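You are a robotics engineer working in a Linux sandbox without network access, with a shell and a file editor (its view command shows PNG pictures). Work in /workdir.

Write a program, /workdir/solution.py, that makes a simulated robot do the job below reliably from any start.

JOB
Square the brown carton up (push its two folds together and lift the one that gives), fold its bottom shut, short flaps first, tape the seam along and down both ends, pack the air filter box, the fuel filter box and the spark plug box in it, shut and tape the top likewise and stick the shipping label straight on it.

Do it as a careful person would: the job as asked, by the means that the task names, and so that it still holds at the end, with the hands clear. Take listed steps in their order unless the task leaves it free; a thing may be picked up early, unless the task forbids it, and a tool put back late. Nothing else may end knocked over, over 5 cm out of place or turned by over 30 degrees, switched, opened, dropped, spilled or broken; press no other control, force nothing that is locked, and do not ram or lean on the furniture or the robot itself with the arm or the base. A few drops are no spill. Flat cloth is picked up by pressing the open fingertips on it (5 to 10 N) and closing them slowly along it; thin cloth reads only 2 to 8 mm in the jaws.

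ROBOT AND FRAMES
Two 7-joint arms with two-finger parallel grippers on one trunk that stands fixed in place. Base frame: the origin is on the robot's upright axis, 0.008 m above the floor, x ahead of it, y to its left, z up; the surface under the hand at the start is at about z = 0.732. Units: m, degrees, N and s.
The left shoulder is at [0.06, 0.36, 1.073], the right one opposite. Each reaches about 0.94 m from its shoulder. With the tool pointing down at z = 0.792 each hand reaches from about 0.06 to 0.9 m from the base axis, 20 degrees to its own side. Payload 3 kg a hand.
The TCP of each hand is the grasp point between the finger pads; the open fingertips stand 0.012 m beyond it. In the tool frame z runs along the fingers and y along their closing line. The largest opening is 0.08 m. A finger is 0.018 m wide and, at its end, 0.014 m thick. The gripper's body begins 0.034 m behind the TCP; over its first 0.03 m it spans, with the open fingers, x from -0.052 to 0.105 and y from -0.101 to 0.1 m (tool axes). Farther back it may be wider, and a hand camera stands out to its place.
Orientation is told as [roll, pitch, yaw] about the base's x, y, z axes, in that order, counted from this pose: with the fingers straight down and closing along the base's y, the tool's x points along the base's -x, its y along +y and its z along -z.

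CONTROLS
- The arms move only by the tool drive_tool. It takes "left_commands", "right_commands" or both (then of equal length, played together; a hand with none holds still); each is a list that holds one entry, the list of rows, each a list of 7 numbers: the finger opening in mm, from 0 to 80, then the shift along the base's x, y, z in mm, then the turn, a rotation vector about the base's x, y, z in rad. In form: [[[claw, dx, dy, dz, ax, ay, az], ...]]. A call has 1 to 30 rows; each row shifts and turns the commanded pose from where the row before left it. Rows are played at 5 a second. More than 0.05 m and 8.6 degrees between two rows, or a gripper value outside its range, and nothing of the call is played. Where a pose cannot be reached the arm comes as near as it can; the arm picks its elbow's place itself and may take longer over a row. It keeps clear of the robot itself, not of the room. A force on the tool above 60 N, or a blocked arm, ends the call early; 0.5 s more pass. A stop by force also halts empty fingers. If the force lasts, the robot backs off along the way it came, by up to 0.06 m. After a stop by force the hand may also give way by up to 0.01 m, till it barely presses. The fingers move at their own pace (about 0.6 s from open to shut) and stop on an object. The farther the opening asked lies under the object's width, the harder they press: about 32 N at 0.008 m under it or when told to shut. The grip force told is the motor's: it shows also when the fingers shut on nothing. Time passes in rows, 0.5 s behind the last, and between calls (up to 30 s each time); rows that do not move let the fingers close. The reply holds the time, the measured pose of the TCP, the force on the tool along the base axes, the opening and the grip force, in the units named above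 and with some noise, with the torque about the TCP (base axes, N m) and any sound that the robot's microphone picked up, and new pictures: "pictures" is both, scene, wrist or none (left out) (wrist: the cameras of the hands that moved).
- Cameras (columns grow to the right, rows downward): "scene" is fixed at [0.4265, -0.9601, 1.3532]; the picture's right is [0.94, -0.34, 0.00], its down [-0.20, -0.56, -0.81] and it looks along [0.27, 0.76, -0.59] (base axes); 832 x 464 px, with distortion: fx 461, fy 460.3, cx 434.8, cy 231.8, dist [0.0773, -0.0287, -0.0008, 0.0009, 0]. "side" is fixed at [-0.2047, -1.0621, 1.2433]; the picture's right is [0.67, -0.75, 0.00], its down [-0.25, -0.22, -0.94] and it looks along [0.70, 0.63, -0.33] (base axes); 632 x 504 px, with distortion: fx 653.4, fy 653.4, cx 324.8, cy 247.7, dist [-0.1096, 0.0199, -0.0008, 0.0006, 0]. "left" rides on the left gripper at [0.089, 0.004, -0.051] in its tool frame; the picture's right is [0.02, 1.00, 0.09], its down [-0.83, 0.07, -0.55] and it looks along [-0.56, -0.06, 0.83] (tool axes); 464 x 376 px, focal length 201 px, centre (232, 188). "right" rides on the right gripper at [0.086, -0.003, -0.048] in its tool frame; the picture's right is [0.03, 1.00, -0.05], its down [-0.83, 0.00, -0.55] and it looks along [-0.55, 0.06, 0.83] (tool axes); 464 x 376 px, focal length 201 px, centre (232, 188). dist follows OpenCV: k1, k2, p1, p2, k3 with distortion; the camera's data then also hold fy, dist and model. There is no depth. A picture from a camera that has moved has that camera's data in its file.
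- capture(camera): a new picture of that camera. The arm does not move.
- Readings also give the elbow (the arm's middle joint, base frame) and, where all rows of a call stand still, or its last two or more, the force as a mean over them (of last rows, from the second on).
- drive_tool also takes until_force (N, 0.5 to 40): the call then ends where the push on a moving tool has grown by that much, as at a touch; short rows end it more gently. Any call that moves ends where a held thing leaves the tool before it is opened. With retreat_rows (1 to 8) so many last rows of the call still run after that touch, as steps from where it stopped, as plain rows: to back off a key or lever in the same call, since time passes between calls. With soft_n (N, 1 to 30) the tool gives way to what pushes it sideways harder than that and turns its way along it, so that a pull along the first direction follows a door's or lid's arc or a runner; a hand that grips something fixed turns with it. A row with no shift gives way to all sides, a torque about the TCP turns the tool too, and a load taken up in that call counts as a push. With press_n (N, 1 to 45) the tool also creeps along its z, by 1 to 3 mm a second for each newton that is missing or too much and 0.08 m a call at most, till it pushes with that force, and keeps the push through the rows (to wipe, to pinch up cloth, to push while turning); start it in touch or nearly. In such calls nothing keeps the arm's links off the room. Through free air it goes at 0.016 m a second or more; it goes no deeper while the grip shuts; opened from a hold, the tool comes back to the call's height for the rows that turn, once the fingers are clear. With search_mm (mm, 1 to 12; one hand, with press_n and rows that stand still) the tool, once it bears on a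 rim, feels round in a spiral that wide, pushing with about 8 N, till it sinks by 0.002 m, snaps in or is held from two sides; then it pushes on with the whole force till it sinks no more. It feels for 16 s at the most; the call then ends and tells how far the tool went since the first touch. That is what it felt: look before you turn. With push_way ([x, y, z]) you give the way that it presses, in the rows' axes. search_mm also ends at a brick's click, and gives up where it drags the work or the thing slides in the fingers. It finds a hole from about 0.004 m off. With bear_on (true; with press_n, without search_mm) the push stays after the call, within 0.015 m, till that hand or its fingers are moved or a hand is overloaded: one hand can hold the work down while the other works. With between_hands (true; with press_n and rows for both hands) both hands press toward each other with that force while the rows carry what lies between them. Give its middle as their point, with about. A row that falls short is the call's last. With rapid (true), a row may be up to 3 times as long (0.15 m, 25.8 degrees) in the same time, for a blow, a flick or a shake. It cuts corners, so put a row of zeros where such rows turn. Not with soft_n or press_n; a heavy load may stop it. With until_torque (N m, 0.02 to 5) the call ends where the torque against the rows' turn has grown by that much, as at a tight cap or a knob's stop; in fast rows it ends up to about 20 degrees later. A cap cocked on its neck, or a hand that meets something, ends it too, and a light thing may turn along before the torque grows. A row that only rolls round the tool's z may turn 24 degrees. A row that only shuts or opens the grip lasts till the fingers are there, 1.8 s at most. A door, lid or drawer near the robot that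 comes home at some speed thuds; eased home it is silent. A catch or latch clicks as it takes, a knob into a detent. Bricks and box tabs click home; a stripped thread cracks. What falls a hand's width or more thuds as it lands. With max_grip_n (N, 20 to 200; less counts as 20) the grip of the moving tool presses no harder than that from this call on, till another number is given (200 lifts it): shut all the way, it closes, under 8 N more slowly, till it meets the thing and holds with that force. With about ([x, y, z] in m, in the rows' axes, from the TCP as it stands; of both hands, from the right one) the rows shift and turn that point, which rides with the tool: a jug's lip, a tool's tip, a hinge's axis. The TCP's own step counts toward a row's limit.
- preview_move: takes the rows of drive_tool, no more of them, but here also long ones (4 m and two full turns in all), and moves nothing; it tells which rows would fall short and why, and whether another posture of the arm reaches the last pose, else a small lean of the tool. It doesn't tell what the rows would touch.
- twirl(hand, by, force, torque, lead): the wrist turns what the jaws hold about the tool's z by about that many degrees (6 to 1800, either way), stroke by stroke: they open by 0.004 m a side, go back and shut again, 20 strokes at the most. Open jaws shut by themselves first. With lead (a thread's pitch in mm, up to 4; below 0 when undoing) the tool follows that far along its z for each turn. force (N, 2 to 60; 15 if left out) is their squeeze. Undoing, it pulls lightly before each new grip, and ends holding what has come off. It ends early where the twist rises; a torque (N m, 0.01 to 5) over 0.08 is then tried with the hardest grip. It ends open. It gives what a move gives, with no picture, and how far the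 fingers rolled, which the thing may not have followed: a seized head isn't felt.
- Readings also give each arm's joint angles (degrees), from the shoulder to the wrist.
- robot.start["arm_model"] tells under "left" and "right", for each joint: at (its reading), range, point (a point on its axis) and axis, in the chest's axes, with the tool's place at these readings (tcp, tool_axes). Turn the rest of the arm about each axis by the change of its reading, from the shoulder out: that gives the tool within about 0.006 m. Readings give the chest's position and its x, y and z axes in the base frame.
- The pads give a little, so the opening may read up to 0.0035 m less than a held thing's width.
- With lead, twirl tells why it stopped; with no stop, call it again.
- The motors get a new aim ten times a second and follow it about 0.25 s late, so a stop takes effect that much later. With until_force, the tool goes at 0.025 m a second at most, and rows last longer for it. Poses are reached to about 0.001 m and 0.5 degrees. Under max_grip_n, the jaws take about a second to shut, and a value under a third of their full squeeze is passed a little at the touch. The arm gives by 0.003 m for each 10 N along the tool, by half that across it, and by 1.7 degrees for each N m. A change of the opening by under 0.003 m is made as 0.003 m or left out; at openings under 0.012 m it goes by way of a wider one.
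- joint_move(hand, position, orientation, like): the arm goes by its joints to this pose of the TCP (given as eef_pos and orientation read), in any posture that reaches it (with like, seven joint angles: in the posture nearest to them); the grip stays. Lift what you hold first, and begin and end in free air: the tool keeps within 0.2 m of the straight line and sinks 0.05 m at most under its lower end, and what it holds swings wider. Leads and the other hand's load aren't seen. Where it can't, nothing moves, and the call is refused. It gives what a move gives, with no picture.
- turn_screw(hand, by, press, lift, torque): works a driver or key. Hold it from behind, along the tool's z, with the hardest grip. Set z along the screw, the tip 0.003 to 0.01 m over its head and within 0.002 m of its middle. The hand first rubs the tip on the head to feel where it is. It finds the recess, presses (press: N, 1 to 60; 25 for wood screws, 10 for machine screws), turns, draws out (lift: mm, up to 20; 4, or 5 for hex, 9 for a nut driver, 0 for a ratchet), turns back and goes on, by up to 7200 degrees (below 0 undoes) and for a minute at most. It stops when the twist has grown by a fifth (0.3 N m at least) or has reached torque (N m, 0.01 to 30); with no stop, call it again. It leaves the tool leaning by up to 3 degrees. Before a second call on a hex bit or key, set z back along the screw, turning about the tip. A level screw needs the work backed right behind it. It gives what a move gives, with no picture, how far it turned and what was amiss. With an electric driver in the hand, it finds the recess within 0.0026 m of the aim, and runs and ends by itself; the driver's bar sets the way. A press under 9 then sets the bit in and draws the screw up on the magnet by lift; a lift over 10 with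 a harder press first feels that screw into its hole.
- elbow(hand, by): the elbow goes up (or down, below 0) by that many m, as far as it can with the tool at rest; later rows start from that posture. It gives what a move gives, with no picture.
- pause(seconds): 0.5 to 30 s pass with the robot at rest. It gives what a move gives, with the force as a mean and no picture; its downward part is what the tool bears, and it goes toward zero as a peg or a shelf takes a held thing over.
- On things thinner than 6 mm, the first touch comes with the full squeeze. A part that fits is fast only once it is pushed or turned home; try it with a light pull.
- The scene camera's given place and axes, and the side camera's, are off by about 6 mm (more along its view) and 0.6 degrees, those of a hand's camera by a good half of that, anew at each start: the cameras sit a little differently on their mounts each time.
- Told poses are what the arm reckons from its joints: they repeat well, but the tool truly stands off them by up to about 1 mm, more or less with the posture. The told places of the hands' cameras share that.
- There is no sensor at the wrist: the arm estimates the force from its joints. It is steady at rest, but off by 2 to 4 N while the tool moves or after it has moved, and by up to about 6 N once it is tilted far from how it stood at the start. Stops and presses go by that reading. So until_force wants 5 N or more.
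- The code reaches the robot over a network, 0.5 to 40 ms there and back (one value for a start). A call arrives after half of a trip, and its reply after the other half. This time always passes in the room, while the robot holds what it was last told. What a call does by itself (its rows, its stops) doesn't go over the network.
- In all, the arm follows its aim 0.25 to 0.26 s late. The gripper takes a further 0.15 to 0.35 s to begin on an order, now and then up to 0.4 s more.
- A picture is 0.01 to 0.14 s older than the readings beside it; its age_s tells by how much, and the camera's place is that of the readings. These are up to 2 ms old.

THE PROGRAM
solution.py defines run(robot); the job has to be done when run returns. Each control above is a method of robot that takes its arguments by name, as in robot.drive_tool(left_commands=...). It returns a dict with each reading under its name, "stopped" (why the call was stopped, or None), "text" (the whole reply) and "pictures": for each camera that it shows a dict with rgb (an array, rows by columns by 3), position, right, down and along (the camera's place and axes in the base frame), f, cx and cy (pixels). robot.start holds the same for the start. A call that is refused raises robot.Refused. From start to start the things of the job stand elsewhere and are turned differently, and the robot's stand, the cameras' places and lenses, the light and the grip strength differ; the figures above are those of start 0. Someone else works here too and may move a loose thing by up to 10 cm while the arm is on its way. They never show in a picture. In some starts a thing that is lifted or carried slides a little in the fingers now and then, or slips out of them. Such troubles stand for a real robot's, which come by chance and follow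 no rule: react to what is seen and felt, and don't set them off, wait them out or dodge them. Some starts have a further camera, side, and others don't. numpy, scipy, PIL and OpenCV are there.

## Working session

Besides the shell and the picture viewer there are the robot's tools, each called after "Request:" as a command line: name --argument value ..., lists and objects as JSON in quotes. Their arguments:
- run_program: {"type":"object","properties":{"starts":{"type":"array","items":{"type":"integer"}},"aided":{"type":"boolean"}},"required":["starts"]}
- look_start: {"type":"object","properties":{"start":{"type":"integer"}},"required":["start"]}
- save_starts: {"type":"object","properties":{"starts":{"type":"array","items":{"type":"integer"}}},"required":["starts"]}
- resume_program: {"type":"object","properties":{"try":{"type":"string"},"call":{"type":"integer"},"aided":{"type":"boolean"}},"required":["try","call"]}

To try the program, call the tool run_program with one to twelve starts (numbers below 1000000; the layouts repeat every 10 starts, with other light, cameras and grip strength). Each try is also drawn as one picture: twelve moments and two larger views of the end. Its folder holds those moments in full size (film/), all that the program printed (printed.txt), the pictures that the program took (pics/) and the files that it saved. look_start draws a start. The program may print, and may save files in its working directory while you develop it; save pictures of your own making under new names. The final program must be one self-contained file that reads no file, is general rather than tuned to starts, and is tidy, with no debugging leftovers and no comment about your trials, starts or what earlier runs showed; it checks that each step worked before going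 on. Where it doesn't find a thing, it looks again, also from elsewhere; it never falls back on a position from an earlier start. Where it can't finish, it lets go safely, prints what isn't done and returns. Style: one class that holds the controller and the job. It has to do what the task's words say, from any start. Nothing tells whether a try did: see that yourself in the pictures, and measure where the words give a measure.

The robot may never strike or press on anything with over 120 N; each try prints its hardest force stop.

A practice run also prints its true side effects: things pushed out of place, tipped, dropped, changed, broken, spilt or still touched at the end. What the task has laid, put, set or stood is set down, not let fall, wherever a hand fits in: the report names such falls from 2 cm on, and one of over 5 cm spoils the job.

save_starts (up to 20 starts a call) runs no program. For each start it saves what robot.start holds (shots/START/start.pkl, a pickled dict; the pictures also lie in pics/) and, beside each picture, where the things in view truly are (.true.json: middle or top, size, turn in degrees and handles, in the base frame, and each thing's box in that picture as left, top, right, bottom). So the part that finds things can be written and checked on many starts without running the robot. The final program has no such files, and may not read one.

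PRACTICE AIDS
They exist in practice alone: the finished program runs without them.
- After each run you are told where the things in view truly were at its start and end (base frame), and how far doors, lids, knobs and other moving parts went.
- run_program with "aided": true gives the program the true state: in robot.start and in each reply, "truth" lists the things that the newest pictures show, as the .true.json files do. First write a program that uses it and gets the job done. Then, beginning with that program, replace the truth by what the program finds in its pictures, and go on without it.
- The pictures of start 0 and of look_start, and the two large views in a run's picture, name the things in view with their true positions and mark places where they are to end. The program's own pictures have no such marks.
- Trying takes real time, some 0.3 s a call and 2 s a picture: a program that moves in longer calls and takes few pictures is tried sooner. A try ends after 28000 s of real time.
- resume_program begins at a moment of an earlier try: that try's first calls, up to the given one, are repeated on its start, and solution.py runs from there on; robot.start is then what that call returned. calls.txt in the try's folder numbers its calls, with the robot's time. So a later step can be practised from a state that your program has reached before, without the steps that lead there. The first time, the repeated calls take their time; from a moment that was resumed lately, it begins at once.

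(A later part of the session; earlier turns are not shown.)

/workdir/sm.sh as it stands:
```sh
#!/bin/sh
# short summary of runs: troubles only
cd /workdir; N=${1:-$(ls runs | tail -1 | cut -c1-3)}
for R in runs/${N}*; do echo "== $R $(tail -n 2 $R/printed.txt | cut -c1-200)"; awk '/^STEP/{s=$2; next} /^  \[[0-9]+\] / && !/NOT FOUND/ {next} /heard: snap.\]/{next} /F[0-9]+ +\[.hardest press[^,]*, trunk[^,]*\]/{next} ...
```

Request:
run_program --starts '[107,110,111,112,113,114,115,116,118,119]' --aided true

```text
start 107: the program ran to its end; ended at 1588 s after 766 calls; force stops 0; side effects: none; picture: runs/114_start107/film.png
truly, at the start (base frame, m): brown carton middle [0.726, -0.034, 0.739], turned -82.0 degrees; air filter box middle [0.591, 0.195, 0.759], turned 64.0 degrees; brown carton inside top [0.682, -0.04, 0.816], turned -82.0 degrees; fuel filter box middle [0.64, 0.332, 0.759], turned 108.0 degrees; spark plug box middle [0.894, 0.14, 0.752], turned 132.0 degrees; shipping label middle [0.85, 0.282, 0.812], turned -80.0 degrees; brown carton back bottom flap middle [0.659, -0.195, 0.748], turned to 0.0 degrees (shut 90.0, open 0.0); brown carton front bottom flap middle [0.638, -0.047, 0.739], turned to 0.0 degrees (shut 90.0, open 0.0); brown carton right bottom flap middle [0.668, -0.229, 0.742], turned to -0.0 degrees (shut 90.0, open 0.0); brown carton back wall middle [0.747, -0.182, 0.748], turned to 178.0 degrees (shut 90.0, open 0.0); brown carton left bottom flap middle [0.637, -0.011, 0.746], turned to 0.0 degrees (shut 90.0, open 0.0); brown carton right wall middle [0.752, -0.217, 0.742], turned to 2.0 degrees (shut 90.0, open 0.0); brown carton left wall middle [0.721, 0.001, 0.746], turned to 2.0 degrees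 (shut 90.0, open 0.0); brown carton back top flap middle [0.835, -0.17, 0.748], turned to 0.0 degrees (shut 90.0, open 0.0); brown carton right top flap middle [0.836, -0.205, 0.742], turned to -0.0 degrees (shut 90.0, open 0.0); brown carton front top flap middle [0.814, -0.021, 0.739], turned to 0.0 degrees (shut 90.0, open 0.0)
truly, at the end (base frame, m): brown carton middle [0.668, -0.088, 0.79], turned 172.0 degrees; air filter box middle [0.68, -0.013, 0.764], turned -97.0 degrees; brown carton inside top [0.679, -0.012, 0.745], turned 172.0 degrees; fuel filter box middle [0.682, -0.011, 0.807], turned 82.0 degrees; spark plug box middle [0.617, -0.005, 0.759], turned 78.0 degrees; shipping label middle [0.85, 0.282, 0.812], turned -80.0 degrees; brown carton left top flap middle [0.749, -0.023, 0.835], turned to 92.7 degrees (shut 90.0, open 0.0); brown carton front top flap middle [0.674, -0.05, 0.84], turned to 90.3 degrees (shut 90.0, open 0.0); brown carton back top flap middle [0.679, 0.027, 0.84], turned to 90.4 degrees (shut 90.0, open 0.0); brown carton right top flap middle [0.604, -0.001, 0.836], turned to 91.2 degrees (shut 90.0, open 0.0); brown carton left wall middle [0.787, -0.027, 0.79], turned to 88.1 degrees (shut 90.0, open 0.0); brown carton back wall middle [0.684, 0.065, 0.79], turned to 91.9 degrees (shut 90.0, open 0.0); brown carton left bottom flap middle [0.749, -0.023, 0.743], turned to 89.7 degrees (shut 90.0, open 0.0); brown carton front bottom flap middle [0.674, -0.05, 0.739], turned to 90.0 degrees (shut 90.0, open 0.0); brown carton right wall middle [0.566, 0.003, 0.79], turned to 88.1 degrees (shut 90.0, open 0.0); brown carton back bottom flap middle [0.679, 0.027, 0.739], turned to 90.0 degrees (shut 90.0, open 0.0)
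truly, parts that move: brown carton back bottom flap turns from 90 (shut) to 0 (open) degrees: 0 at the start, -88 to 90.4 on the way, 90 at the end; brown carton front bottom flap turns from 90 (shut) to 0 (open) degrees: 0 at the start, -87.6 to 90.4 on the way, 90 at the end; brown carton right bottom flap turns from 90 (shut) to 0 (open) degrees: -0 at the start, -0 to 152.9 on the way, 89.7 at the end; brown carton back wall turns from 90 (shut) to 0 (open) degrees: 178 at the start, 45 to 178 on the way, 91.9 at the end; brown carton left bottom flap turns from 90 (shut) to 0 (open) degrees: 0 at the start, 0 to 146.9 on the way, 89.7 at the end; brown carton right wall turns from 90 (shut) to 0 (open) degrees: 2 at the start, 2 to 135 on the way, 88.1 at the end; brown carton left wall turns from 90 (shut) to 0 (open) degrees: 2 at the start, 2 to 135 on the way, 88.1 at the end; brown carton back top flap turns from 90 (shut) to 0 (open) degrees: 0 at the start, -86.4 to 90.4 on the way, 90.4 at the end

start 110: the program ran to its end; ended at 209 s after 104 calls; force stops 0; side effects: none; picture: runs/114_start110/film.png
truly, at the start (base frame, m): brown carton middle [0.66, -0.335, 0.734], turned -97.0 degrees; air filter box middle [0.63, -0.12, 0.751], turned -107.0 degrees; brown carton inside top [0.615, -0.33, 0.81], turned -97.0 degrees; fuel filter box middle [0.738, -0.162, 0.751], turned 170.0 degrees; spark plug box middle [0.693, 0.0, 0.745], turned 77.0 degrees; shipping label middle [0.796, -0.023, 0.807], turned -119.0 degrees; brown carton front bottom flap middle [0.571, -0.324, 0.734], turned to 0.0 degrees (shut 90.0, open 0.0); brown carton back bottom flap middle [0.553, -0.473, 0.743], turned to 0.0 degrees (shut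 90.0, open 0.0); brown carton left bottom flap middle [0.58, -0.29, 0.74], turned to 0.0 degrees (shut 90.0, open 0.0); brown carton right bottom flap middle [0.552, -0.508, 0.736], turned to -0.0 degrees (shut 90.0, open 0.0); label feeder middle [0.819, -0.035, 0.769], turned -119.0 degrees; brown carton left wall middle [0.664, -0.301, 0.74], turned to 2.0 degrees (shut 90.0, open 0.0); brown carton back wall middle [0.641, -0.484, 0.743], turned to 178.0 degrees (shut 90.0, open 0.0); brown carton right wall middle [0.636, -0.519, 0.736], turned to 2.0 degrees (shut 90.0, open 0.0); brown carton left top flap middle [0.748, -0.311, 0.74], turned to 0.0 degrees (shut 90.0, open 0.0); brown carton front top flap middle [0.748, -0.347, 0.734], turned to 0.0 degrees (shut 90.0, open 0.0)
truly, at the end (base frame, m): brown carton middle [0.66, -0.335, 0.734], turned -97.0 degrees; air filter box middle [0.63, -0.12, 0.751], turned -107.0 degrees; brown carton inside top [0.615, -0.33, 0.81], turned -97.0 degrees; fuel filter box middle [0.738, -0.162, 0.751], turned 170.0 degrees; spark plug box middle [0.693, 0.0, 0.745], turned 77.0 degrees; shipping label middle [0.796, -0.023, 0.807], turned -119.0 degrees; brown carton back bottom flap middle [0.553, -0.473, 0.743], turned to 0.0 degrees (shut 90.0, open 0.0); brown carton right bottom flap middle [0.552, -0.508, 0.736], turned to -0.0 degrees (shut 90.0, open 0.0); brown carton back wall middle [0.641, -0.484, 0.743], turned to 178.0 degrees (shut 90.0, open 0.0); brown carton front bottom flap middle [0.571, -0.324, 0.734], turned to 0.0 degrees (shut 90.0, open 0.0); brown carton left bottom flap middle [0.58, -0.29, 0.74], turned to 0.0 degrees (shut 90.0, open 0.0); brown carton right wall middle [0.636,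 -0.519, 0.736], turned to 2.0 degrees (shut 90.0, open 0.0); brown carton left wall middle [0.664, -0.301, 0.74], turned to 2.0 degrees (shut 90.0, open 0.0); brown carton back top flap middle [0.729, -0.495, 0.743], turned to 0.0 degrees (shut 90.0, open 0.0); brown carton right top flap middle [0.72, -0.53, 0.736], turned to -0.0 degrees (shut 90.0, open 0.0); brown carton front top flap middle [0.748, -0.347, 0.734], turned to 0.0 degrees (shut 90.0, open 0.0)
truly, parts that move: brown carton front bottom flap turns from 90 (shut) to 0 (open) degrees: 0 at the start, 0 to 0 on the way, 0 at the end; brown carton back bottom flap turns from 90 (shut) to 0 (open) degrees: 0 at the start, 0 to 0 on the way, 0 at the end; brown carton left bottom flap turns from 90 (shut) to 0 (open) degrees: 0 at the start, 0 to 0 on the way, 0 at the end; brown carton right bottom flap turns from 90 (shut) to 0 (open) degrees: -0 at the start, -0 to -0 on the way, -0 at the end; brown carton left wall turns from 90 (shut) to 0 (open) degrees: 2 at the start, 2 to 2 on the way, 2 at the end; brown carton back wall turns from 90 (shut) to 0 (open) degrees: 178 at the start, 178 to 178 on the way, 178 at the end; brown carton right wall turns from 90 (shut) to 0 (open) degrees: 2 at the start, 2 to 2 on the way, 2 at the end; brown carton left top flap turns from 90 (shut) to 0 (open) degrees: 0 at the start, 0 to 0 on the way, 0 at the end

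start 111: the program ran to its end; ended at 1353 s after 638 calls; force stops 0; side effects: none; picture: runs/114_start111/film.png
truly, at the start (base frame, m): brown carton middle [0.755, -0.373, 0.745], turned -107.0 degrees; air filter box middle [0.618, -0.2, 0.762], turned 130.0 degrees; brown carton inside top [0.712, -0.359, 0.822], turned -107.0 degrees; fuel filter box middle [0.798, -0.079, 0.762], turned -23.0 degrees; spark plug box middle [0.736, -0.163, 0.757], turned -96.0 degrees; shipping label middle [0.918, -0.122, 0.819], turned -97.0 degrees; brown carton back bottom flap middle [0.626, -0.489, 0.754], turned to 0.0 degrees (shut 90.0, open 0.0); brown carton right bottom flap middle [0.619, -0.524, 0.748], turned to -0.0 degrees (shut 90.0, open 0.0); brown carton front bottom flap middle [0.67, -0.346, 0.745], turned to 0.0 degrees (shut 90.0, open 0.0); brown carton left bottom flap middle [0.684, -0.314, 0.752], turned to 0.0 degrees (shut 90.0, open 0.0); brown carton back wall middle [0.71, -0.516, 0.754], turned to 178.0 degrees (shut 90.0, open 0.0); brown carton right wall middle [0.7, -0.55, 0.748], turned to 2.0 degrees (shut 90.0, open 0.0); brown carton left wall middle [0.766, -0.339, 0.752], turned to 2.0 degrees (shut 90.0, open 0.0); label feeder middle [0.944, -0.126, 0.781], turned -97.0 degrees; brown carton back top flap middle [0.795, -0.542, 0.754], turned to 0.0 degrees (shut 90.0, open 0.0); red tape gun middle [0.675, -0.723, 0.773], turned 14.0 degrees
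truly, at the end (base frame, m): brown carton middle [0.65, -0.197, 0.796], turned 169.0 degrees; air filter box middle [0.665, -0.126, 0.766], turned 81.0 degrees; brown carton inside top [0.664, -0.122, 0.751], turned 169.0 degrees; fuel filter box middle [0.668, -0.122, 0.803], turned -100.0 degrees; spark plug box middle [0.617, -0.111, 0.764], turned -103.0 degrees; shipping label middle [0.932, -0.071, 0.819], turned -121.0 degrees; label feeder middle [0.955, -0.085, 0.781], turned -121.0 degrees; brown carton left wall middle [0.772, -0.142, 0.796], turned to 88.6 degrees (shut 90.0, open 0.0); brown carton left top flap middle [0.735, -0.136, 0.842], turned to 90.7 degrees (shut 90.0, open 0.0); brown carton back top flap middle [0.668, -0.083, 0.846], turned to 90.4 degrees (shut 90.0, open 0.0); brown carton back wall middle [0.675, -0.045, 0.796], turned to 91.4 degrees (shut 90.0, open 0.0); brown carton left bottom flap middle [0.735, -0.136, 0.75], turned to 91.4 degrees (shut 90.0, open 0.0); brown carton back bottom flap middle [0.668, -0.083, 0.745], turned to 90.0 degrees (shut 90.0, open 0.0); brown carton front top flap middle [0.657, -0.16, 0.846], turned to 90.3 degrees (shut 90.0, open 0.0); brown carton front bottom flap middle [0.657, -0.16, 0.745], turned to 90.0 degrees (shut 90.0, open 0.0); brown carton right top flap middle [0.59, -0.107, 0.839], turned to 95.2 degrees (shut 90.0, open 0.0)
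truly, parts that move: brown carton back bottom flap turns from 90 (shut) to 0 (open) degrees: 0 at the start, -87.3 to 90.4 on the way, 90 at the end; brown carton right bottom flap turns from 90 (shut) to 0 (open) degrees: -0 at the start, -0 to 147.6 on the way, 89.7 at the end; brown carton front bottom flap turns from 90 (shut) to 0 (open) degrees: 0 at the start, -88.1 to 90.5 on the way, 90 at the end; brown carton left bottom flap turns from 90 (shut) to 0 (open) degrees: 0 at the start, 0 to 155.3 on the way, 91.4 at the end; brown carton back wall turns from 90 (shut) to 0 (open) degrees: 178 at the start, 45 to 178 on the way, 91.4 at the end; brown carton right wall turns from 90 (shut) to 0 (open) degrees: 2 at the start, 2 to 135 on the way, 88.6 at the end; brown carton left wall turns from 90 (shut) to 0 (open) degrees: 2 at the start, 2 to 135 on the way, 88.6 at the end; brown carton back top flap turns from 90 (shut) to 0 (open) degrees: 0 at the start, -86.8 to 90.4 on the way, 90.4 at the end

start 112: the program ran to its end; ended at 1296 s after 588 calls; force stops 0; side effects: none; picture: runs/114_start112/film.png
truly, at the start (base frame, m): brown carton middle [0.738, -0.039, 0.744], turned -107.0 degrees; air filter box middle [0.62, 0.221, 0.761], turned 145.0 degrees; brown carton inside top [0.695, -0.026, 0.821], turned -107.0 degrees; fuel filter box middle [0.765, 0.164, 0.761], turned 137.0 degrees; spark plug box middle [0.752, 0.316, 0.756], turned 100.0 degrees; shipping label middle [0.933, 0.18, 0.817], turned -78.0 degrees; brown carton back bottom flap middle [0.609, -0.156, 0.753], turned to 0.0 degrees (shut 90.0, open 0.0); brown carton right bottom flap middle [0.603, -0.191, 0.747], turned to -0.0 degrees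 (shut 90.0, open 0.0); brown carton back wall middle [0.694, -0.182, 0.753], turned to 178.0 degrees (shut 90.0, open 0.0); brown carton front bottom flap middle [0.653, -0.013, 0.744], turned to 0.0 degrees (shut 90.0, open 0.0); brown carton right wall middle [0.684, -0.216, 0.747], turned to 2.0 degrees (shut 90.0, open 0.0); brown carton left bottom flap middle [0.667, 0.02, 0.751], turned to 0.0 degrees (shut 90.0, open 0.0); brown carton left wall middle [0.748, -0.005, 0.751], turned to 2.0 degrees (shut 90.0, open 0.0); brown carton back top flap middle [0.779, -0.208, 0.753], turned to 0.0 degrees (shut 90.0, open 0.0); brown carton right top flap middle [0.765, -0.24, 0.747], turned to -0.0 degrees (shut 90.0, open 0.0); brown carton front top flap middle [0.823, -0.064, 0.744], turned to 0.0 degrees (shut 90.0, open 0.0)
truly, at the end (base frame, m): brown carton middle [0.663, -0.107, 0.795], turned 164.0 degrees; air filter box middle [0.686, -0.034, 0.765], turned 74.0 degrees; brown carton inside top [0.684, -0.034, 0.75], turned 164.0 degrees; fuel filter box middle [0.687, -0.032, 0.803], turned 74.0 degrees; spark plug box middle [0.628, -0.019, 0.763], turned 73.0 degrees; shipping label middle [0.684, -0.01, 0.847], turned -105.0 degrees
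truly, parts that move: brown carton back bottom flap turns from 90 (shut) to 0 (open) degrees: 0 at the start, -87 to 90.4 on the way, 90 at the end; brown carton right bottom flap turns from 90 (shut) to 0 (open) degrees: -0 at the start, -0 to 150.1 on the way, 89.7 at the end; brown carton back wall turns from 90 (shut) to 0 (open) degrees: 178 at the start, 45.5 to 178 on the way, 92.4 at the end; brown carton front bottom flap turns from 90 (shut) to 0 (open) degrees: 0 at the start, -87.5 to 90.4 on the way, 90 at the end; brown carton right wall turns from 90 (shut) to 0 (open) degrees: 2 at the start, 2 to 134.5 on the way, 87.6 at the end; brown carton left bottom flap turns from 90 (shut) to 0 (open) degrees: 0 at the start, 0 to 150.7 on the way, 89.7 at the end; brown carton left wall turns from 90 (shut) to 0 (open) degrees: 2 at the start, 2 to 134.5 on the way, 87.6 at the end; brown carton back top flap turns from 90 (shut) to 0 (open) degrees: 0 at the start, -86.3 to 90.3 on the way, 90.3 at the end

start 113: the program ran to its end; ended at 1313 s after 590 calls; force stops 0; side effects: none; picture: runs/114_start113/film.png
truly, at the start (base frame, m): brown carton middle [0.74, 0.001, 0.749], turned -104.0 degrees; air filter box middle [0.659, 0.205, 0.767], turned -112.0 degrees; brown carton inside top [0.696, 0.012, 0.825], turned -104.0 degrees; fuel filter box middle [0.793, 0.19, 0.767], turned 109.0 degrees; spark plug box middle [0.747, 0.299, 0.761], turned 175.0 degrees; shipping label middle [0.91, 0.198, 0.822], turned -93.0 degrees; brown carton right bottom flap middle [0.613, -0.159, 0.751], turned to -0.0 degrees (shut 90.0, open 0.0); brown carton right wall middle [0.696, -0.179, 0.751], turned to 2.0 degrees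 (shut 90.0, open 0.0); brown carton back bottom flap middle [0.618, -0.124, 0.758], turned to 0.0 degrees (shut 90.0, open 0.0); brown carton back wall middle [0.704, -0.145, 0.758], turned to 178.0 degrees (shut 90.0, open 0.0); brown carton right top flap middle [0.778, -0.199, 0.751], turned to -0.0 degrees (shut 90.0, open 0.0); brown carton back top flap middle [0.79, -0.166, 0.758], turned to 0.0 degrees (shut 90.0, open 0.0); brown carton front bottom flap middle [0.653, 0.022, 0.749], turned to 0.0 degrees (shut 90.0, open 0.0); brown carton left bottom flap middle [0.665, 0.055, 0.755], turned to 0.0 degrees (shut 90.0, open 0.0); brown carton left wall middle [0.748, 0.035, 0.755], turned to 2.0 degrees (shut 90.0, open 0.0); brown carton front top flap middle [0.826, -0.02, 0.749], turned to 0.0 degrees (shut 90.0, open 0.0)
truly, at the end (base frame, m): brown carton middle [0.66, -0.148, 0.799], turned 166.0 degrees; air filter box middle [0.681, -0.075, 0.771], turned -104.0 degrees; brown carton inside top [0.679, -0.073, 0.755], turned 166.0 degrees; fuel filter box middle [0.683, -0.074, 0.811], turned 76.0 degrees; spark plug box middle [0.627, -0.062, 0.768], turned -103.0 degrees; shipping label middle [0.68, -0.049, 0.852], turned -104.0 degrees; brown carton front top flap middle [0.669, -0.111, 0.85], turned to 90.3 degrees (shut 90.0, open 0.0); brown carton right top flap middle [0.606, -0.054, 0.846], turned to 90.9 degrees (shut 90.0, open 0.0)
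truly, parts that move: brown carton right bottom flap turns from 90 (shut) to 0 (open) degrees: -0 at the start, -0 to 150.7 on the way, 89.7 at the end; brown carton right wall turns from 90 (shut) to 0 (open) degrees: 2 at the start, 2 to 135 on the way, 88.4 at the end; brown carton back bottom flap turns from 90 (shut) to 0 (open) degrees: 0 at the start, -87.1 to 90.4 on the way, 90 at the end; brown carton back wall turns from 90 (shut) to 0 (open) degrees: 178 at the start, 45 to 178 on the way, 91.6 at the end; brown carton right top flap turns from 90 (shut) to 0 (open) degrees: -0 at the start, -0 to 149.7 on the way, 90.9 at the end; brown carton back top flap turns from 90 (shut) to 0 (open) degrees: 0 at the start, -85.9 to 90.4 on the way, 90.4 at the end; brown carton front bottom flap turns from 90 (shut) to 0 (open) degrees: 0 at the start, -87.5 to 90.5 on the way, 90 at the end; brown carton left bottom flap turns from 90 (shut) to 0 (open) degrees: 0 at the start, 0 to 152.9 on the way, 90 at the end

start 114: the program ran to its end; ended at 154 s after 104 calls; force stops 0; side effects: none; picture: runs/114_start114/film.png
truly, at the start (base frame, m): brown carton middle [0.715, -0.127, 0.746], turned -93.0 degrees; air filter box middle [0.621, 0.074, 0.764], turned 13.0 degrees; brown carton inside top [0.671, -0.124, 0.823], turned -93.0 degrees; fuel filter box middle [0.771, 0.091, 0.764], turned -116.0 degrees; spark plug box middle [0.753, 0.312, 0.758], turned -92.0 degrees; shipping label middle [0.873, 0.174, 0.82], turned -87.0 degrees; brown carton back bottom flap middle [0.619, -0.272, 0.755], turned to 0.0 degrees (shut 90.0, open 0.0); brown carton front bottom flap middle [0.627, -0.122, 0.746], turned to 0.0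 degrees (shut 90.0, open 0.0); brown carton right bottom flap middle [0.621, -0.307, 0.749], turned to -0.0 degrees (shut 90.0, open 0.0); brown carton left bottom flap middle [0.633, -0.087, 0.753], turned to 0.0 degrees (shut 90.0, open 0.0); brown carton back wall middle [0.707, -0.277, 0.755], turned to 178.0 degrees (shut 90.0, open 0.0); brown carton right wall middle [0.705, -0.312, 0.749], turned to 2.0 degrees (shut 90.0, open 0.0); brown carton left wall middle [0.717, -0.092, 0.753], turned to 2.0 degrees (shut 90.0, open 0.0); brown carton back top flap middle [0.796, -0.281, 0.755], turned to 0.0 degrees (shut 90.0, open 0.0); brown carton front top flap middle [0.804, -0.132, 0.746], turned to 0.0 degrees (shut 90.0, open 0.0); brown carton right top flap middle [0.79, -0.316, 0.749], turned to -0.0 degrees (shut 90.0, open 0.0)
truly, at the end (base frame, m): brown carton middle [0.715, -0.127, 0.746], turned -93.0 degrees; air filter box middle [0.621, 0.074, 0.764], turned 13.0 degrees; brown carton inside top [0.671, -0.124, 0.823], turned -93.0 degrees; fuel filter box middle [0.771, 0.091, 0.764], turned -116.0 degrees; spark plug box middle [0.753, 0.312, 0.758], turned -92.0 degrees; shipping label middle [0.873, 0.174, 0.82], turned -87.0 degrees; brown carton right bottom flap middle [0.621, -0.307, 0.749], turned to -0.0 degrees (shut 90.0, open 0.0); brown carton back bottom flap middle [0.619, -0.272, 0.755], turned to 0.0 degrees (shut 90.0, open 0.0); brown carton right wall middle [0.705, -0.312, 0.749], turned to 2.0 degrees (shut 90.0, open 0.0); brown carton back wall middle [0.707, -0.277, 0.755], turned to 178.0 degrees (shut 90.0, open 0.0)
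truly, parts that move: brown carton back bottom flap turns from 90 (shut) to 0 (open) degrees: 0 at the start, 0 to 0 on the way, 0 at the end; brown carton front bottom flap turns from 90 (shut) to 0 (open) degrees: 0 at the start, 0 to 0 on the way, 0 at the end; brown carton right bottom flap turns from 90 (shut) to 0 (open) degrees: -0 at the start, -0 to -0 on the way, -0 at the end; brown carton left bottom flap turns from 90 (shut) to 0 (open) degrees: 0 at the start, 0 to 0 on the way, 0 at the end; brown carton back wall turns from 90 (shut) to 0 (open) degrees: 178 at the start, 178 to 178 on the way, 178 at the end; brown carton right wall turns from 90 (shut) to 0 (open) degrees: 2 at the start, 2 to 2 on the way, 2 at the end; brown carton left wall turns from 90 (shut) to 0 (open) degrees: 2 at the start, 2 to 2 on the way, 2 at the end; brown carton back top flap turns from 90 (shut) to 0 (open) degrees: 0 at the start, 0 to 0 on the way, 0 at the end

start 115: the program ran to its end; ended at 1110 s after 549 calls; force stops 0; side effects: none; picture: runs/114_start115/film.png
truly, at the start (base frame, m): brown carton middle [0.7, -0.16, 0.742], turned -59.0 degrees; air filter box middle [0.595, 0.088, 0.761], turned 113.0 degrees; brown carton inside top [0.662, -0.183, 0.818], turned -59.0 degrees; fuel filter box middle [0.834, 0.032, 0.761], turned 166.0 degrees; spark plug box middle [0.685, 0.201, 0.755], turned -113.0 degrees; shipping label middle [0.905, 0.225, 0.815], turned -95.0 degrees; brown carton left bottom flap middle [0.609, -0.174, 0.748], turned to 0.0 degrees (shut 90.0, open 0.0); brown carton front bottom flap middle [0.624, -0.206, 0.742], turned to 0.0 degrees (shut 90.0, open 0.0); brown carton back bottom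 flap middle [0.701, -0.335, 0.751], turned to 0.0 degrees (shut 90.0, open 0.0); brown carton left wall middle [0.682, -0.13, 0.748], turned to 2.0 degrees (shut 90.0, open 0.0); brown carton right bottom flap middle [0.723, -0.363, 0.744], turned to -0.0 degrees (shut 90.0, open 0.0); brown carton back wall middle [0.777, -0.289, 0.751], turned to 178.0 degrees (shut 90.0, open 0.0); brown carton right wall middle [0.796, -0.319, 0.744], turned to 2.0 degrees (shut 90.0, open 0.0); brown carton left top flap middle [0.755, -0.087, 0.748], turned to 0.0 degrees (shut 90.0, open 0.0); brown carton front top flap middle [0.776, -0.115, 0.742], turned to 0.0 degrees (shut 90.0, open 0.0); brown carton back top flap middle [0.854, -0.243, 0.751], turned to 0.0 degrees (shut 90.0, open 0.0)
truly, at the end (base frame, m): brown carton middle [0.659, -0.089, 0.866], turned -14.0 degrees; air filter box middle [0.588, 0.336, 0.761], turned 113.0 degrees; brown carton inside top [0.677, -0.014, 0.911], turned -14.0 degrees; fuel filter box middle [0.827, 0.336, 0.761], turned 166.0 degrees; spark plug box middle [0.732, 0.312, 0.755], turned -113.0 degrees; shipping label middle [0.905, 0.225, 0.815], turned -95.0 degrees; brown carton right bottom flap middle [0.751, -0.031, 0.912], turned to 91.6 degrees (shut 90.0, open 0.0); brown carton left bottom flap middle [0.608, 0.001, 0.911], turned to 92.8 degrees (shut 90.0, open 0.0); brown carton front bottom flap middle [0.668, -0.052, 0.917], turned to 90.4 degrees (shut 90.0, open 0.0); brown carton back bottom flap middle [0.691, 0.022, 0.917], turned to 90.4 degrees (shut 90.0, open 0.0); brown carton right wall middle [0.788, -0.041, 0.866], turned to 88.0 degrees (shut 90.0, open 0.0); brown carton left wall middle [0.571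, 0.012, 0.866], turned to 88.0 degrees (shut 90.0, open 0.0); brown carton back wall middle [0.7, 0.059, 0.866], turned to 92.0 degrees (shut 90.0, open 0.0); brown carton right top flap middle [0.788, -0.041, 0.781], turned to 0.0 degrees (shut 90.0, open 0.0); brown carton left top flap middle [0.571, 0.012, 0.781], turned to -0.0 degrees (shut 90.0, open 0.0); brown carton front top flap middle [0.659, -0.089, 0.777], turned to -0.0 degrees (shut 90.0, open 0.0)
truly, parts that move: brown carton left bottom flap turns from 90 (shut) to 0 (open) degrees: 0 at the start, 0 to 152.7 on the way, 92.8 at the end; brown carton front bottom flap turns from 90 (shut) to 0 (open) degrees: 0 at the start, -87.6 to 90.4 on the way, 90.4 at the end; brown carton back bottom flap turns from 90 (shut) to 0 (open) degrees: 0 at the start, -87.9 to 90.4 on the way, 90.4 at the end; brown carton left wall turns from 90 (shut) to 0 (open) degrees: 2 at the start, 2 to 135 on the way, 88 at the end; brown carton right bottom flap turns from 90 (shut) to 0 (open) degrees: -0 at the start, -0 to 150.7 on the way, 91.6 at the end; brown carton back wall turns from 90 (shut) to 0 (open) degrees: 178 at the start, 45 to 178 on the way, 92 at the end; brown carton right wall turns from 90 (shut) to 0 (open) degrees: 2 at the start, 2 to 135 on the way, 88 at the end; brown carton left top flap turns from 90 (shut) to 0 (open) degrees: 0 at the start, 0 to 0 on the way, -0 at the end

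start 116: the program ran to its end; ended at 981 s after 525 calls; force stops 0; side effects: none; picture: runs/114_start116/film.png
truly, at the start (base frame, m): brown carton middle [0.703, -0.138, 0.747], turned -86.0 degrees; air filter box middle [0.68, 0.252, 0.765], turned 167.0 degrees; brown carton inside top [0.658, -0.141, 0.824], turned -86.0 degrees; fuel filter box middle [0.796, 0.106, 0.765], turned 158.0 degrees; spark plug box middle [0.667, 0.139, 0.759], turned 64.0 degrees; shipping label middle [0.857, 0.215, 0.821], turned -113.0 degrees; brown carton back bottom flap middle [0.625, -0.294, 0.756], turned to 0.0 degrees (shut 90.0, open 0.0); brown carton right bottom flap middle [0.631, -0.329, 0.75], turned to -0.0 degrees (shut 90.0, open 0.0); brown carton back wall middle [0.714, -0.287, 0.756], turned to 178.0 degrees (shut 90.0, open 0.0); brown carton right wall middle [0.716, -0.323, 0.75], turned to 2.0 degrees (shut 90.0, open 0.0); brown carton front bottom flap middle [0.614, -0.144, 0.747], turned to 0.0 degrees (shut 90.0, open 0.0); brown carton left bottom flap middle [0.616, -0.109, 0.754], turned to 0.0 degrees (shut 90.0, open 0.0); brown carton back top flap middle [0.802, -0.281, 0.756], turned to 0.0 degrees (shut 90.0, open 0.0); brown carton right top flap middle [0.801, -0.316, 0.75], turned to -0.0 degrees (shut 90.0, open 0.0); brown carton left wall middle [0.7, -0.103, 0.754], turned to 2.0 degrees (shut 90.0, open 0.0); brown carton front top flap middle [0.791, -0.131, 0.747], turned to 0.0 degrees (shut 90.0, open 0.0)
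truly, at the end (base frame, m): brown carton middle [0.701, 0.003, 0.872], turned 61.0 degrees; air filter box middle [0.68, 0.252, 0.765], turned 167.0 degrees; brown carton inside top [0.634, 0.04, 0.917], turned 61.0 degrees; fuel filter box middle [0.755, 0.335, 0.765], turned -177.0 degrees; spark plug box middle [0.661, 0.36, 0.759], turned 65.0 degrees; shipping label middle [0.857, 0.215, 0.821], turned -113.0 degrees; brown carton left bottom flap middle [0.599, -0.024, 0.917], turned to 93.2 degrees (shut 90.0, open 0.0); brown carton left wall middle [0.58, -0.057, 0.872], turned to 89.6 degrees (shut 90.0, open 0.0); red tape gun middle [0.776, -0.611, 0.775], turned 22.0 degrees; brown carton front bottom flap middle [0.674, 0.018, 0.946], turned to 53.3 degrees (shut 90.0, open 0.0); brown carton back bottom flap middle [0.594, 0.063, 0.946], turned to 52.9 degrees (shut 90.0, open 0.0); brown carton left top flap middle [0.58, -0.057, 0.787], turned to -0.0 degrees (shut 90.0, open 0.0)
truly, parts that move: brown carton back bottom flap turns from 90 (shut) to 0 (open) degrees: 0 at the start, -86.9 to 90.3 on the way, 52.9 at the end; brown carton right bottom flap turns from 90 (shut) to 0 (open) degrees: -0 at the start, -0 to 148.9 on the way, 90.1 at the end; brown carton back wall turns from 90 (shut) to 0 (open) degrees: 178 at the start, 46 to 178 on the way, 90.4 at the end; brown carton right wall turns from 90 (shut) to 0 (open) degrees: 2 at the start, 2 to 134 on the way, 89.6 at the end; brown carton front bottom flap turns from 90 (shut) to 0 (open) degrees: 0 at the start, -87.9 to 90.4 on the way, 53.3 at the end; brown carton left bottom flap turns from 90 (shut) to 0 (open) degrees: 0 at the start, 0 to 153.6 on the way, 93.2 at the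 end; brown carton back top flap turns from 90 (shut) to 0 (open) degrees: 0 at the start, 0 to 1.4 on the way, 1.2 at the end; brown carton right top flap turns from 90 (shut) to 0 (open) degrees: -0 at the start, -0 to -0 on the way, 0 at the end

start 118: the program ran to its end; ended at 1383 s after 651 calls; force stops 0; side effects: none; picture: runs/114_start118/film.png
truly, at the start (base frame, m): brown carton middle [0.662, -0.298, 0.745], turned -69.0 degrees; air filter box middle [0.61, 0.009, 0.763], turned 96.0 degrees; brown carton inside top [0.62, -0.315, 0.822], turned -69.0 degrees; fuel filter box middle [0.884, -0.201, 0.763], turned -73.0 degrees; spark plug box middle [0.716, -0.054, 0.757], turned -37.0 degrees; shipping label middle [0.905, -0.04, 0.819], turned -90.0 degrees; brown carton left bottom flap middle [0.57, -0.297, 0.752], turned to 0.0 degrees (shut 90.0, open 0.0); brown carton front bottom flap middle [0.579, -0.331, 0.745], turned to 0.0 degrees (shut 90.0, open 0.0); brown carton left wall middle [0.649, -0.266, 0.752], turned to 2.0 degrees (shut 90.0, open 0.0); brown carton back bottom flap middle [0.634, -0.47, 0.754], turned to 0.0 degrees (shut 90.0, open 0.0); brown carton left top flap middle [0.728, -0.234, 0.752], turned to 0.0 degrees (shut 90.0, open 0.0); brown carton right bottom flap middle [0.65, -0.501, 0.748], turned to -0.0 degrees (shut 90.0, open 0.0); brown carton front top flap middle [0.744, -0.266, 0.745], turned to 0.0 degrees (shut 90.0, open 0.0); brown carton back wall middle [0.716, -0.438, 0.754], turned to 178.0 degrees (shut 90.0, open 0.0)
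truly, at the end (base frame, m): brown carton middle [0.631, 0.044, 0.796], turned 170.0 degrees; air filter box middle [0.647, 0.116, 0.766], turned 80.0 degrees; fuel filter box middle [0.649, 0.119, 0.805], turned -100.0 degrees; spark plug box middle [0.589, 0.127, 0.764], turned -103.0 degrees; shipping label middle [0.905, -0.04, 0.819], turned -90.0 degrees; label feeder middle [0.931, -0.04, 0.781], turned -90.0 degrees; brown carton left wall middle [0.752, 0.101, 0.796], turned to 88.6 degrees (shut 90.0, open 0.0); brown carton left top flap middle [0.714, 0.107, 0.842], turned to 90.8 degrees (shut 90.0, open 0.0); brown carton front top flap middle [0.637, 0.081, 0.846], turned to 90.3 degrees (shut 90.0, open 0.0); brown carton left bottom flap middle [0.714, 0.107, 0.75], turned to 91.5 degrees (shut 90.0, open 0.0); brown carton front bottom flap middle [0.637, 0.081, 0.745], turned to 90.0 degrees (shut 90.0, open 0.0); brown carton back top flap middle [0.646, 0.158, 0.846], turned to 90.4 degrees (shut 90.0, open 0.0); brown carton back bottom flap middle [0.646, 0.158, 0.745], turned to 90.0 degrees (shut 90.0, open 0.0); brown carton back wall middle [0.653, 0.196, 0.796], turned to 91.4 degrees (shut 90.0, open 0.0); brown carton right top flap middle [0.569, 0.133, 0.84], turned to 94.2 degrees (shut 90.0, open 0.0); brown carton right bottom flap middle [0.569, 0.133, 0.749], turned to 89.7 degrees (shut 90.0, open 0.0)
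truly, parts that move: brown carton left bottom flap turns from 90 (shut) to 0 (open) degrees: 0 at the start, 0 to 156.4 on the way, 91.5 at the end; brown carton front bottom flap turns from 90 (shut) to 0 (open) degrees: 0 at the start, -88 to 90.6 on the way, 90 at the end; brown carton left wall turns from 90 (shut) to 0 (open) degrees: 2 at the start, 2 to 135 on the way, 88.6 at the end; brown carton back bottom flap turns from 90 (shut) to 0 (open) degrees: 0 at the start, -87.6 to 90.4 on the way, 90 at the end; brown carton left top flap turns from 90 (shut) to 0 (open) degrees: 0 at the start, -1.5 to 146.7 on the way, 90.8 at the end; brown carton right bottom flap turns from 90 (shut) to 0 (open) degrees: -0 at the start, -0 to 145.5 on the way, 89.7 at the end; brown carton front top flap turns from 90 (shut) to 0 (open) degrees: 0 at the start, -87.8 to 90.4 on the way, 90.3 at the end; brown carton back wall turns from 90 (shut) to 0 (open) degrees: 178 at the start, 45 to 178 on the way, 91.4 at the end

start 119: the program ran to its end; ended at 1515 s after 708 calls; force stops 0; side effects: none; picture: runs/114_start119/film.png
truly, at the start (base frame, m): brown carton middle [0.72, -0.077, 0.74], turned -84.0 degrees; air filter box middle [0.787, 0.089, 0.76], turned 13.0 degrees; brown carton inside top [0.676, -0.082, 0.817], turned -84.0 degrees; fuel filter box middle [0.902, 0.119, 0.76], turned -57.0 degrees; spark plug box middle [0.595, 0.175, 0.753], turned 97.0 degrees; shipping label middle [0.841, 0.239, 0.813], turned -88.0 degrees; brown carton back bottom flap middle [0.647, -0.235, 0.749], turned to 0.0 degrees (shut 90.0, open 0.0); brown carton right bottom flap middle [0.655, -0.27, 0.743], turned to -0.0 degrees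 (shut 90.0, open 0.0); brown carton front bottom flap middle [0.632, -0.086, 0.74], turned to 0.0 degrees (shut 90.0, open 0.0); brown carton left bottom flap middle [0.632, -0.051, 0.746], turned to 0.0 degrees (shut 90.0, open 0.0); label feeder middle [0.867, 0.24, 0.776], turned -88.0 degrees; brown carton back wall middle [0.736, -0.226, 0.749], turned to 178.0 degrees (shut 90.0, open 0.0); brown carton right wall middle [0.739, -0.262, 0.743], turned to 2.0 degrees (shut 90.0, open 0.0); brown carton left wall middle [0.717, -0.042, 0.746], turned to 2.0 degrees (shut 90.0, open 0.0); brown carton back top flap middle [0.824, -0.217, 0.749], turned to 0.0 degrees (shut 90.0, open 0.0); brown carton right top flap middle [0.824, -0.253, 0.743], turned to -0.0 degrees (shut 90.0, open 0.0)
truly, at the end (base frame, m): brown carton middle [0.65, -0.165, 0.791], turned 169.0 degrees; air filter box middle [0.666, -0.089, 0.765], turned -101.0 degrees; brown carton inside top [0.664, -0.09, 0.746], turned 169.0 degrees; fuel filter box middle [0.669, -0.09, 0.808], turned -101.0 degrees; spark plug box middle [0.605, -0.077, 0.76], turned -105.0 degrees; shipping label middle [0.663, -0.067, 0.843], turned -101.0 degrees; brown carton front top flap middle [0.657, -0.128, 0.841], turned to 90.3 degrees (shut 90.0, open 0.0); brown carton right top flap middle [0.589, -0.074, 0.837], turned to 90.0 degrees (shut 90.0, open 0.0); brown carton right wall middle [0.552, -0.068, 0.791], turned to 87.7 degrees (shut 90.0, open 0.0)
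truly, parts that move: brown carton back bottom flap turns from 90 (shut) to 0 (open) degrees: 0 at the start, -87.3 to 90.3 on the way, 90 at the end; brown carton right bottom flap turns from 90 (shut) to 0 (open) degrees: -0 at the start, -0 to 148.2 on the way, 89.7 at the end; brown carton front bottom flap turns from 90 (shut) to 0 (open) degrees: 0 at the start, -87.3 to 90.4 on the way, 90 at the end; brown carton left bottom flap turns from 90 (shut) to 0 (open) degrees: 0 at the start, 0 to 154.2 on the way, 89.7 at the end; brown carton back wall turns from 90 (shut) to 0 (open) degrees: 178 at the start, 45 to 178 on the way, 92.3 at the end; brown carton right wall turns from 90 (shut) to 0 (open) degrees: 2 at the start, 2 to 135 on the way, 87.7 at the end; brown carton left wall turns from 90 (shut) to 0 (open) degrees: 2 at the start, 2 to 135 on the way, 87.7 at the end; brown carton back top flap turns from 90 (shut) to 0 (open) degrees: 0 at the start, -86.6 to 90.3 on the way, 90.3 at the end
```

```bash
cd /workdir; ./sm.sh 114 16
```

```text
== runs/114_start107 
1: [104] spark v[104] [0.0, 0.0, 0.0] NOT FOUND
9: [337] drive_tool F19 ['heard: snap, rip, snap']
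17: [559] drive_tool F23 ['heard: snap, rip']
17: [578] drive_tool F1 stopped in row 5 (right hand): the held thing left the tool; the commanded pose is now the measured one ['heard: thud']
17:lay_gun_down: it slipped out of the fingers
17:tape_seam: the tape does not lie as it should
17: [628] drive_tool F24 ['heard: snap, rip']
17: [643] drive_tool F18 ['heard: snap, rip, snap']
17:tape_seam: the tape does not lie as it should
17: [692] drive_tool F25 ['right hand OOR: row 2 (row 2: the arm is stretched; short by 0.005 m and 1.0 degrees)']
17:tape_seam: the right hand fell short of its aim
17: [735] drive_tool F26 ['heard: snap, rip']
17:tape_seam: the tape does not lie as it should
17:RuntimeError: the tape does not lie as it should
== runs/114_start110 
0: [8] gun v[2, 4, 6, 8] [0.37, 0.18, 0.29, 0.24] NOT FOUND
0: [16] gun v[10, 12, 14, 16] [0.42, 0.15, 0.35, 0.31] NOT FOUND
0: [24] gun v[18, 20, 22, 24] [0.43, 0.18, 0.32, 0.25] NOT FOUND
0:survey: the gun is not to be found
0: [34] gun v[28, 30, 32, 34] [0.4, 0.11, 0.27, 0.25] NOT FOUND
0: [42] gun v[36, 38, 40, 42] [0.43, 0.15, 0.32, 0.27] NOT FOUND
0: [50] gun v[44, 46, 48, 50] [0.48, 0.25, 0.3, 0.23] NOT FOUND
0:survey: the gun is not to be found
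0: [60] gun v[54, 56, 58, 60] [0.43, 0.18, 0.27, 0.27] NOT FOUND
0: [68] gun v[62, 64, 66, 68] [0.38, 0.15, 0.34, 0.29] NOT FOUND
0: [76] gun v[70, 72, 74, 76] [0.42, 0.21, 0.28, 0.25] NOT FOUND
0:survey: the gun is not to be found
0: [86] gun v[80, 82, 84, 86] [0.41, 0.2, 0.29, 0.2] NOT FOUND
0: [94] gun v[88, 90, 92, 94] [0.47, 0.15, 0.35, 0.29] NOT FOUND
0: [102] gun v[96, 98, 100, 102] [0.45, 0.19, 0.3, 0.23] NOT FOUND
0:survey: the gun is not to be found
== runs/114_start111 
4: [187] drive_tool F10 ['left hand OOR: row 9 (row 9: the arm is stretched; short by 0.003 m and 0.0 degrees)']
4: [188] drive_tool F11 ['left hand OOR: row 1 (row 1: the arm is stretched; short by 0.007 m and 0.0 degrees)']
4:square_up: the left hand fell short of its aim
19: [598] drive_tool F4 ['left hand OOR: row 4 (row 4: the arm is stretched; short by 0.012 m and 0.0 degrees)']
19: [600] drive_tool F4 ['left hand OOR: row 1 (row 1: the arm is stretched; short by 0.004 m and 0.0 degrees)']
19:peel_label: the left hand fell short of its aim
19: [610] drive_tool F4 ['left hand OOR: row 4 (row 4: the arm is stretched; short by 0.012 m and 0.0 degrees)']
19: [612] drive_tool F4 ['left hand OOR: row 1 (row 1: the arm is stretched; short by 0.004 m and 0.0 degrees)']
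19:peel_label: the left hand fell short of its aim
19: [614] drive_tool F4 ['the left forearm leant on something, up to 5 N']
19: [622] drive_tool F4 ['left hand OOR: row 4 (row 4: the arm is stretched; short by 0.012 m and 0.0 degrees)']
19: [624] drive_tool F4 ['left hand OOR: row 1 (row 1: the arm is stretched; short by 0.004 m and 0.0 degrees)']
19:peel_label: the left hand fell short of its aim
19: [633] drive_tool F5 ['left hand OOR: row 4 (row 4: the arm is stretched; short by 0.012 m and 0.0 degrees)']
19: [635] drive_tool F5 ['left hand OOR: row 1 (row 1: the arm is stretched; short by 0.004 m and 0.0 degrees)']
19:peel_label: the left hand fell short of its aim
== runs/114_start112 
22:END (call 588, t 1296, cpu 34)
== runs/114_start113 
1:clear_away: the fingers met something over the air filter box
22:END (call 589, t 1313, cpu 37)
== runs/114_start114 
0: [8] feeder v[2, 4, 6, 8] [0.45] NOT FOUND
0: [16] feeder v[10, 12, 14, 16] [0.4] NOT FOUND
0: [24] feeder v[18, 20, 22, 24] [0.39] NOT FOUND
0:survey: the feeder is not to be found
0: [34] feeder v[28, 30, 32, 34] [0.45] NOT FOUND
0: [42] feeder v[36, 38, 40, 42] [0.38] NOT FOUND
0: [50] feeder v[44, 46, 48, 50] [0.38] NOT FOUND
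0:survey: the feeder is not to be found
0: [60] feeder v[54, 56, 58, 60] [0.45] NOT FOUND
0: [68] feeder v[62, 64, 66, 68] [0.39] NOT FOUND
0: [76] feeder v[70, 72, 74, 76] [0.38] NOT FOUND
0:survey: the feeder is not to be found
0: [86] feeder v[80, 82, 84, 86] [0.45] NOT FOUND
0: [94] feeder v[88, 90, 92, 94] [0.39] NOT FOUND
0: [102] feeder v[96, 98, 100, 102] [0.39] NOT FOUND
0:survey: the feeder is not to be found
== runs/114_start115 
9: [300] drive_tool F25 ['heard: snap, rip']
9: [312] drive_tool F18 ['heard: snap, rip, snap']
9:tape_seam: the tape does not lie as it should
9: [365] drive_tool F26 ['heard: snap, rip']
9: [377] drive_tool F20 ['heard: snap, rip, snap']
9:tape_seam: the tape does not lie as it should
9: [430] drive_tool F26 ['heard: snap, rip']
9: [442] drive_tool F19 ['heard: snap, rip, snap']
9: [449] drive_tool F1 stopped in row 5 (right hand): the held thing left the tool; the commanded pose is now the measured one ['heard: thud']
9:lay_gun_down: it slipped out of the fingers
9:tape_seam: the tape does not lie as it should
9: [520] drive_tool F25 ['heard: snap, rip']
9: [532] drive_tool F19 ['heard: snap, rip, snap']
9:tape_seam: the tape does not lie as it should
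9:RuntimeError: the tape does not lie as it should
== runs/114_start116 
9:tape_seam: the roller has not met the carton
9:fetch_gun: the carton has been moved
9:fetch_gun: the carton is not where it was
9:tape_seam: the roller has not met the carton
9:fetch_gun: the carton has been moved
9:fetch_gun: a place is out of reach of the left hand
9:fetch_gun: a place is out of reach of the left hand
9:fetch_gun: a place is out of reach of the left hand
9:tape_seam: a place is out of reach of the left hand
9: [498] drive_tool F3 ['right hand OOR: row 3 (row 3: the arm is stretched; short by 0.006 m and 0.0 degrees)']
9:fetch_gun: a place is out of reach of the left hand
9:fetch_gun: a place is out of reach of the left hand
9:fetch_gun: a place is out of reach of the left hand
9:fetch_gun: a place is out of reach of the left hand
9:tape_seam: a place is out of reach of the left hand
9: [524] drive_tool F3 ['right hand OOR: row 3 (row 3: the arm is stretched; short by 0.006 m and 0.0 degrees)']
== runs/114_start118 
17: [553] drive_tool F2 stopped in row 30 (right hand): the held thing left the tool; the commanded pose is now the measured one ['heard: thud']
17:lay_gun_down: it slipped out of the fingers
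19: [616] drive_tool F3 stopped in row 4 (left hand): the arm was blocked (forearm on something outside); the commanded pose is now th ['the left forearm leant on something,
19:peel_label: the fingers met the feeder
19: [617] drive_tool F3 ['the left forearm leant on something, up to 15 N']
19: [627] drive_tool F3 stopped in row 4 (left hand): the arm was blocked (forearm on something outside); the commanded pose is now th ['the left forearm leant on something,
19:peel_label: the fingers met the feeder
19: [628] drive_tool F3 ['the left forearm leant on something, up to 14 N']
19: [638] drive_tool F3 stopped in row 4 (left hand): the arm was blocked (forearm on something outside); the commanded pose is now th ['the left forearm leant on something,
19:peel_label: the fingers met the feeder
19: [639] drive_tool F3 ['the left forearm leant on something, up to 7 N']
19: [649] drive_tool F4 stopped in row 4 (left hand): the arm was blocked (forearm on something outside); the commanded pose is now th ['the left forearm leant on something,
19:peel_label: the fingers met the feeder
19: [650] drive_tool F3 ['the left forearm leant on something, up to 5 N']
19:RuntimeError: the fingers met the feeder
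== runs/114_start119 
14:pack: the fuel filter box met something on its way in
17: [550] drive_tool F2 stopped in row 6 (right hand): the held thing left the tool; the commanded pose is now the measured one []
17:lay_gun_down: it slipped out of the fingers
17: [574] drive_tool F2 stopped in row 8 (right hand): the held thing left the tool; the commanded pose is now the measured one []
17:lay_gun_down: it slipped out of the fingers
17: [611] drive_tool F1 ['right hand OOR: row 17 (row 17: the arm would meet the other arm; short by 0.012 m and 0.0 degrees)']
17:lay_gun_down: the right hand fell short of its aim
17: [623] gun v[623] [0.06, 0.33] NOT FOUND
22:END (call 708, t 1515, cpu 87)
```

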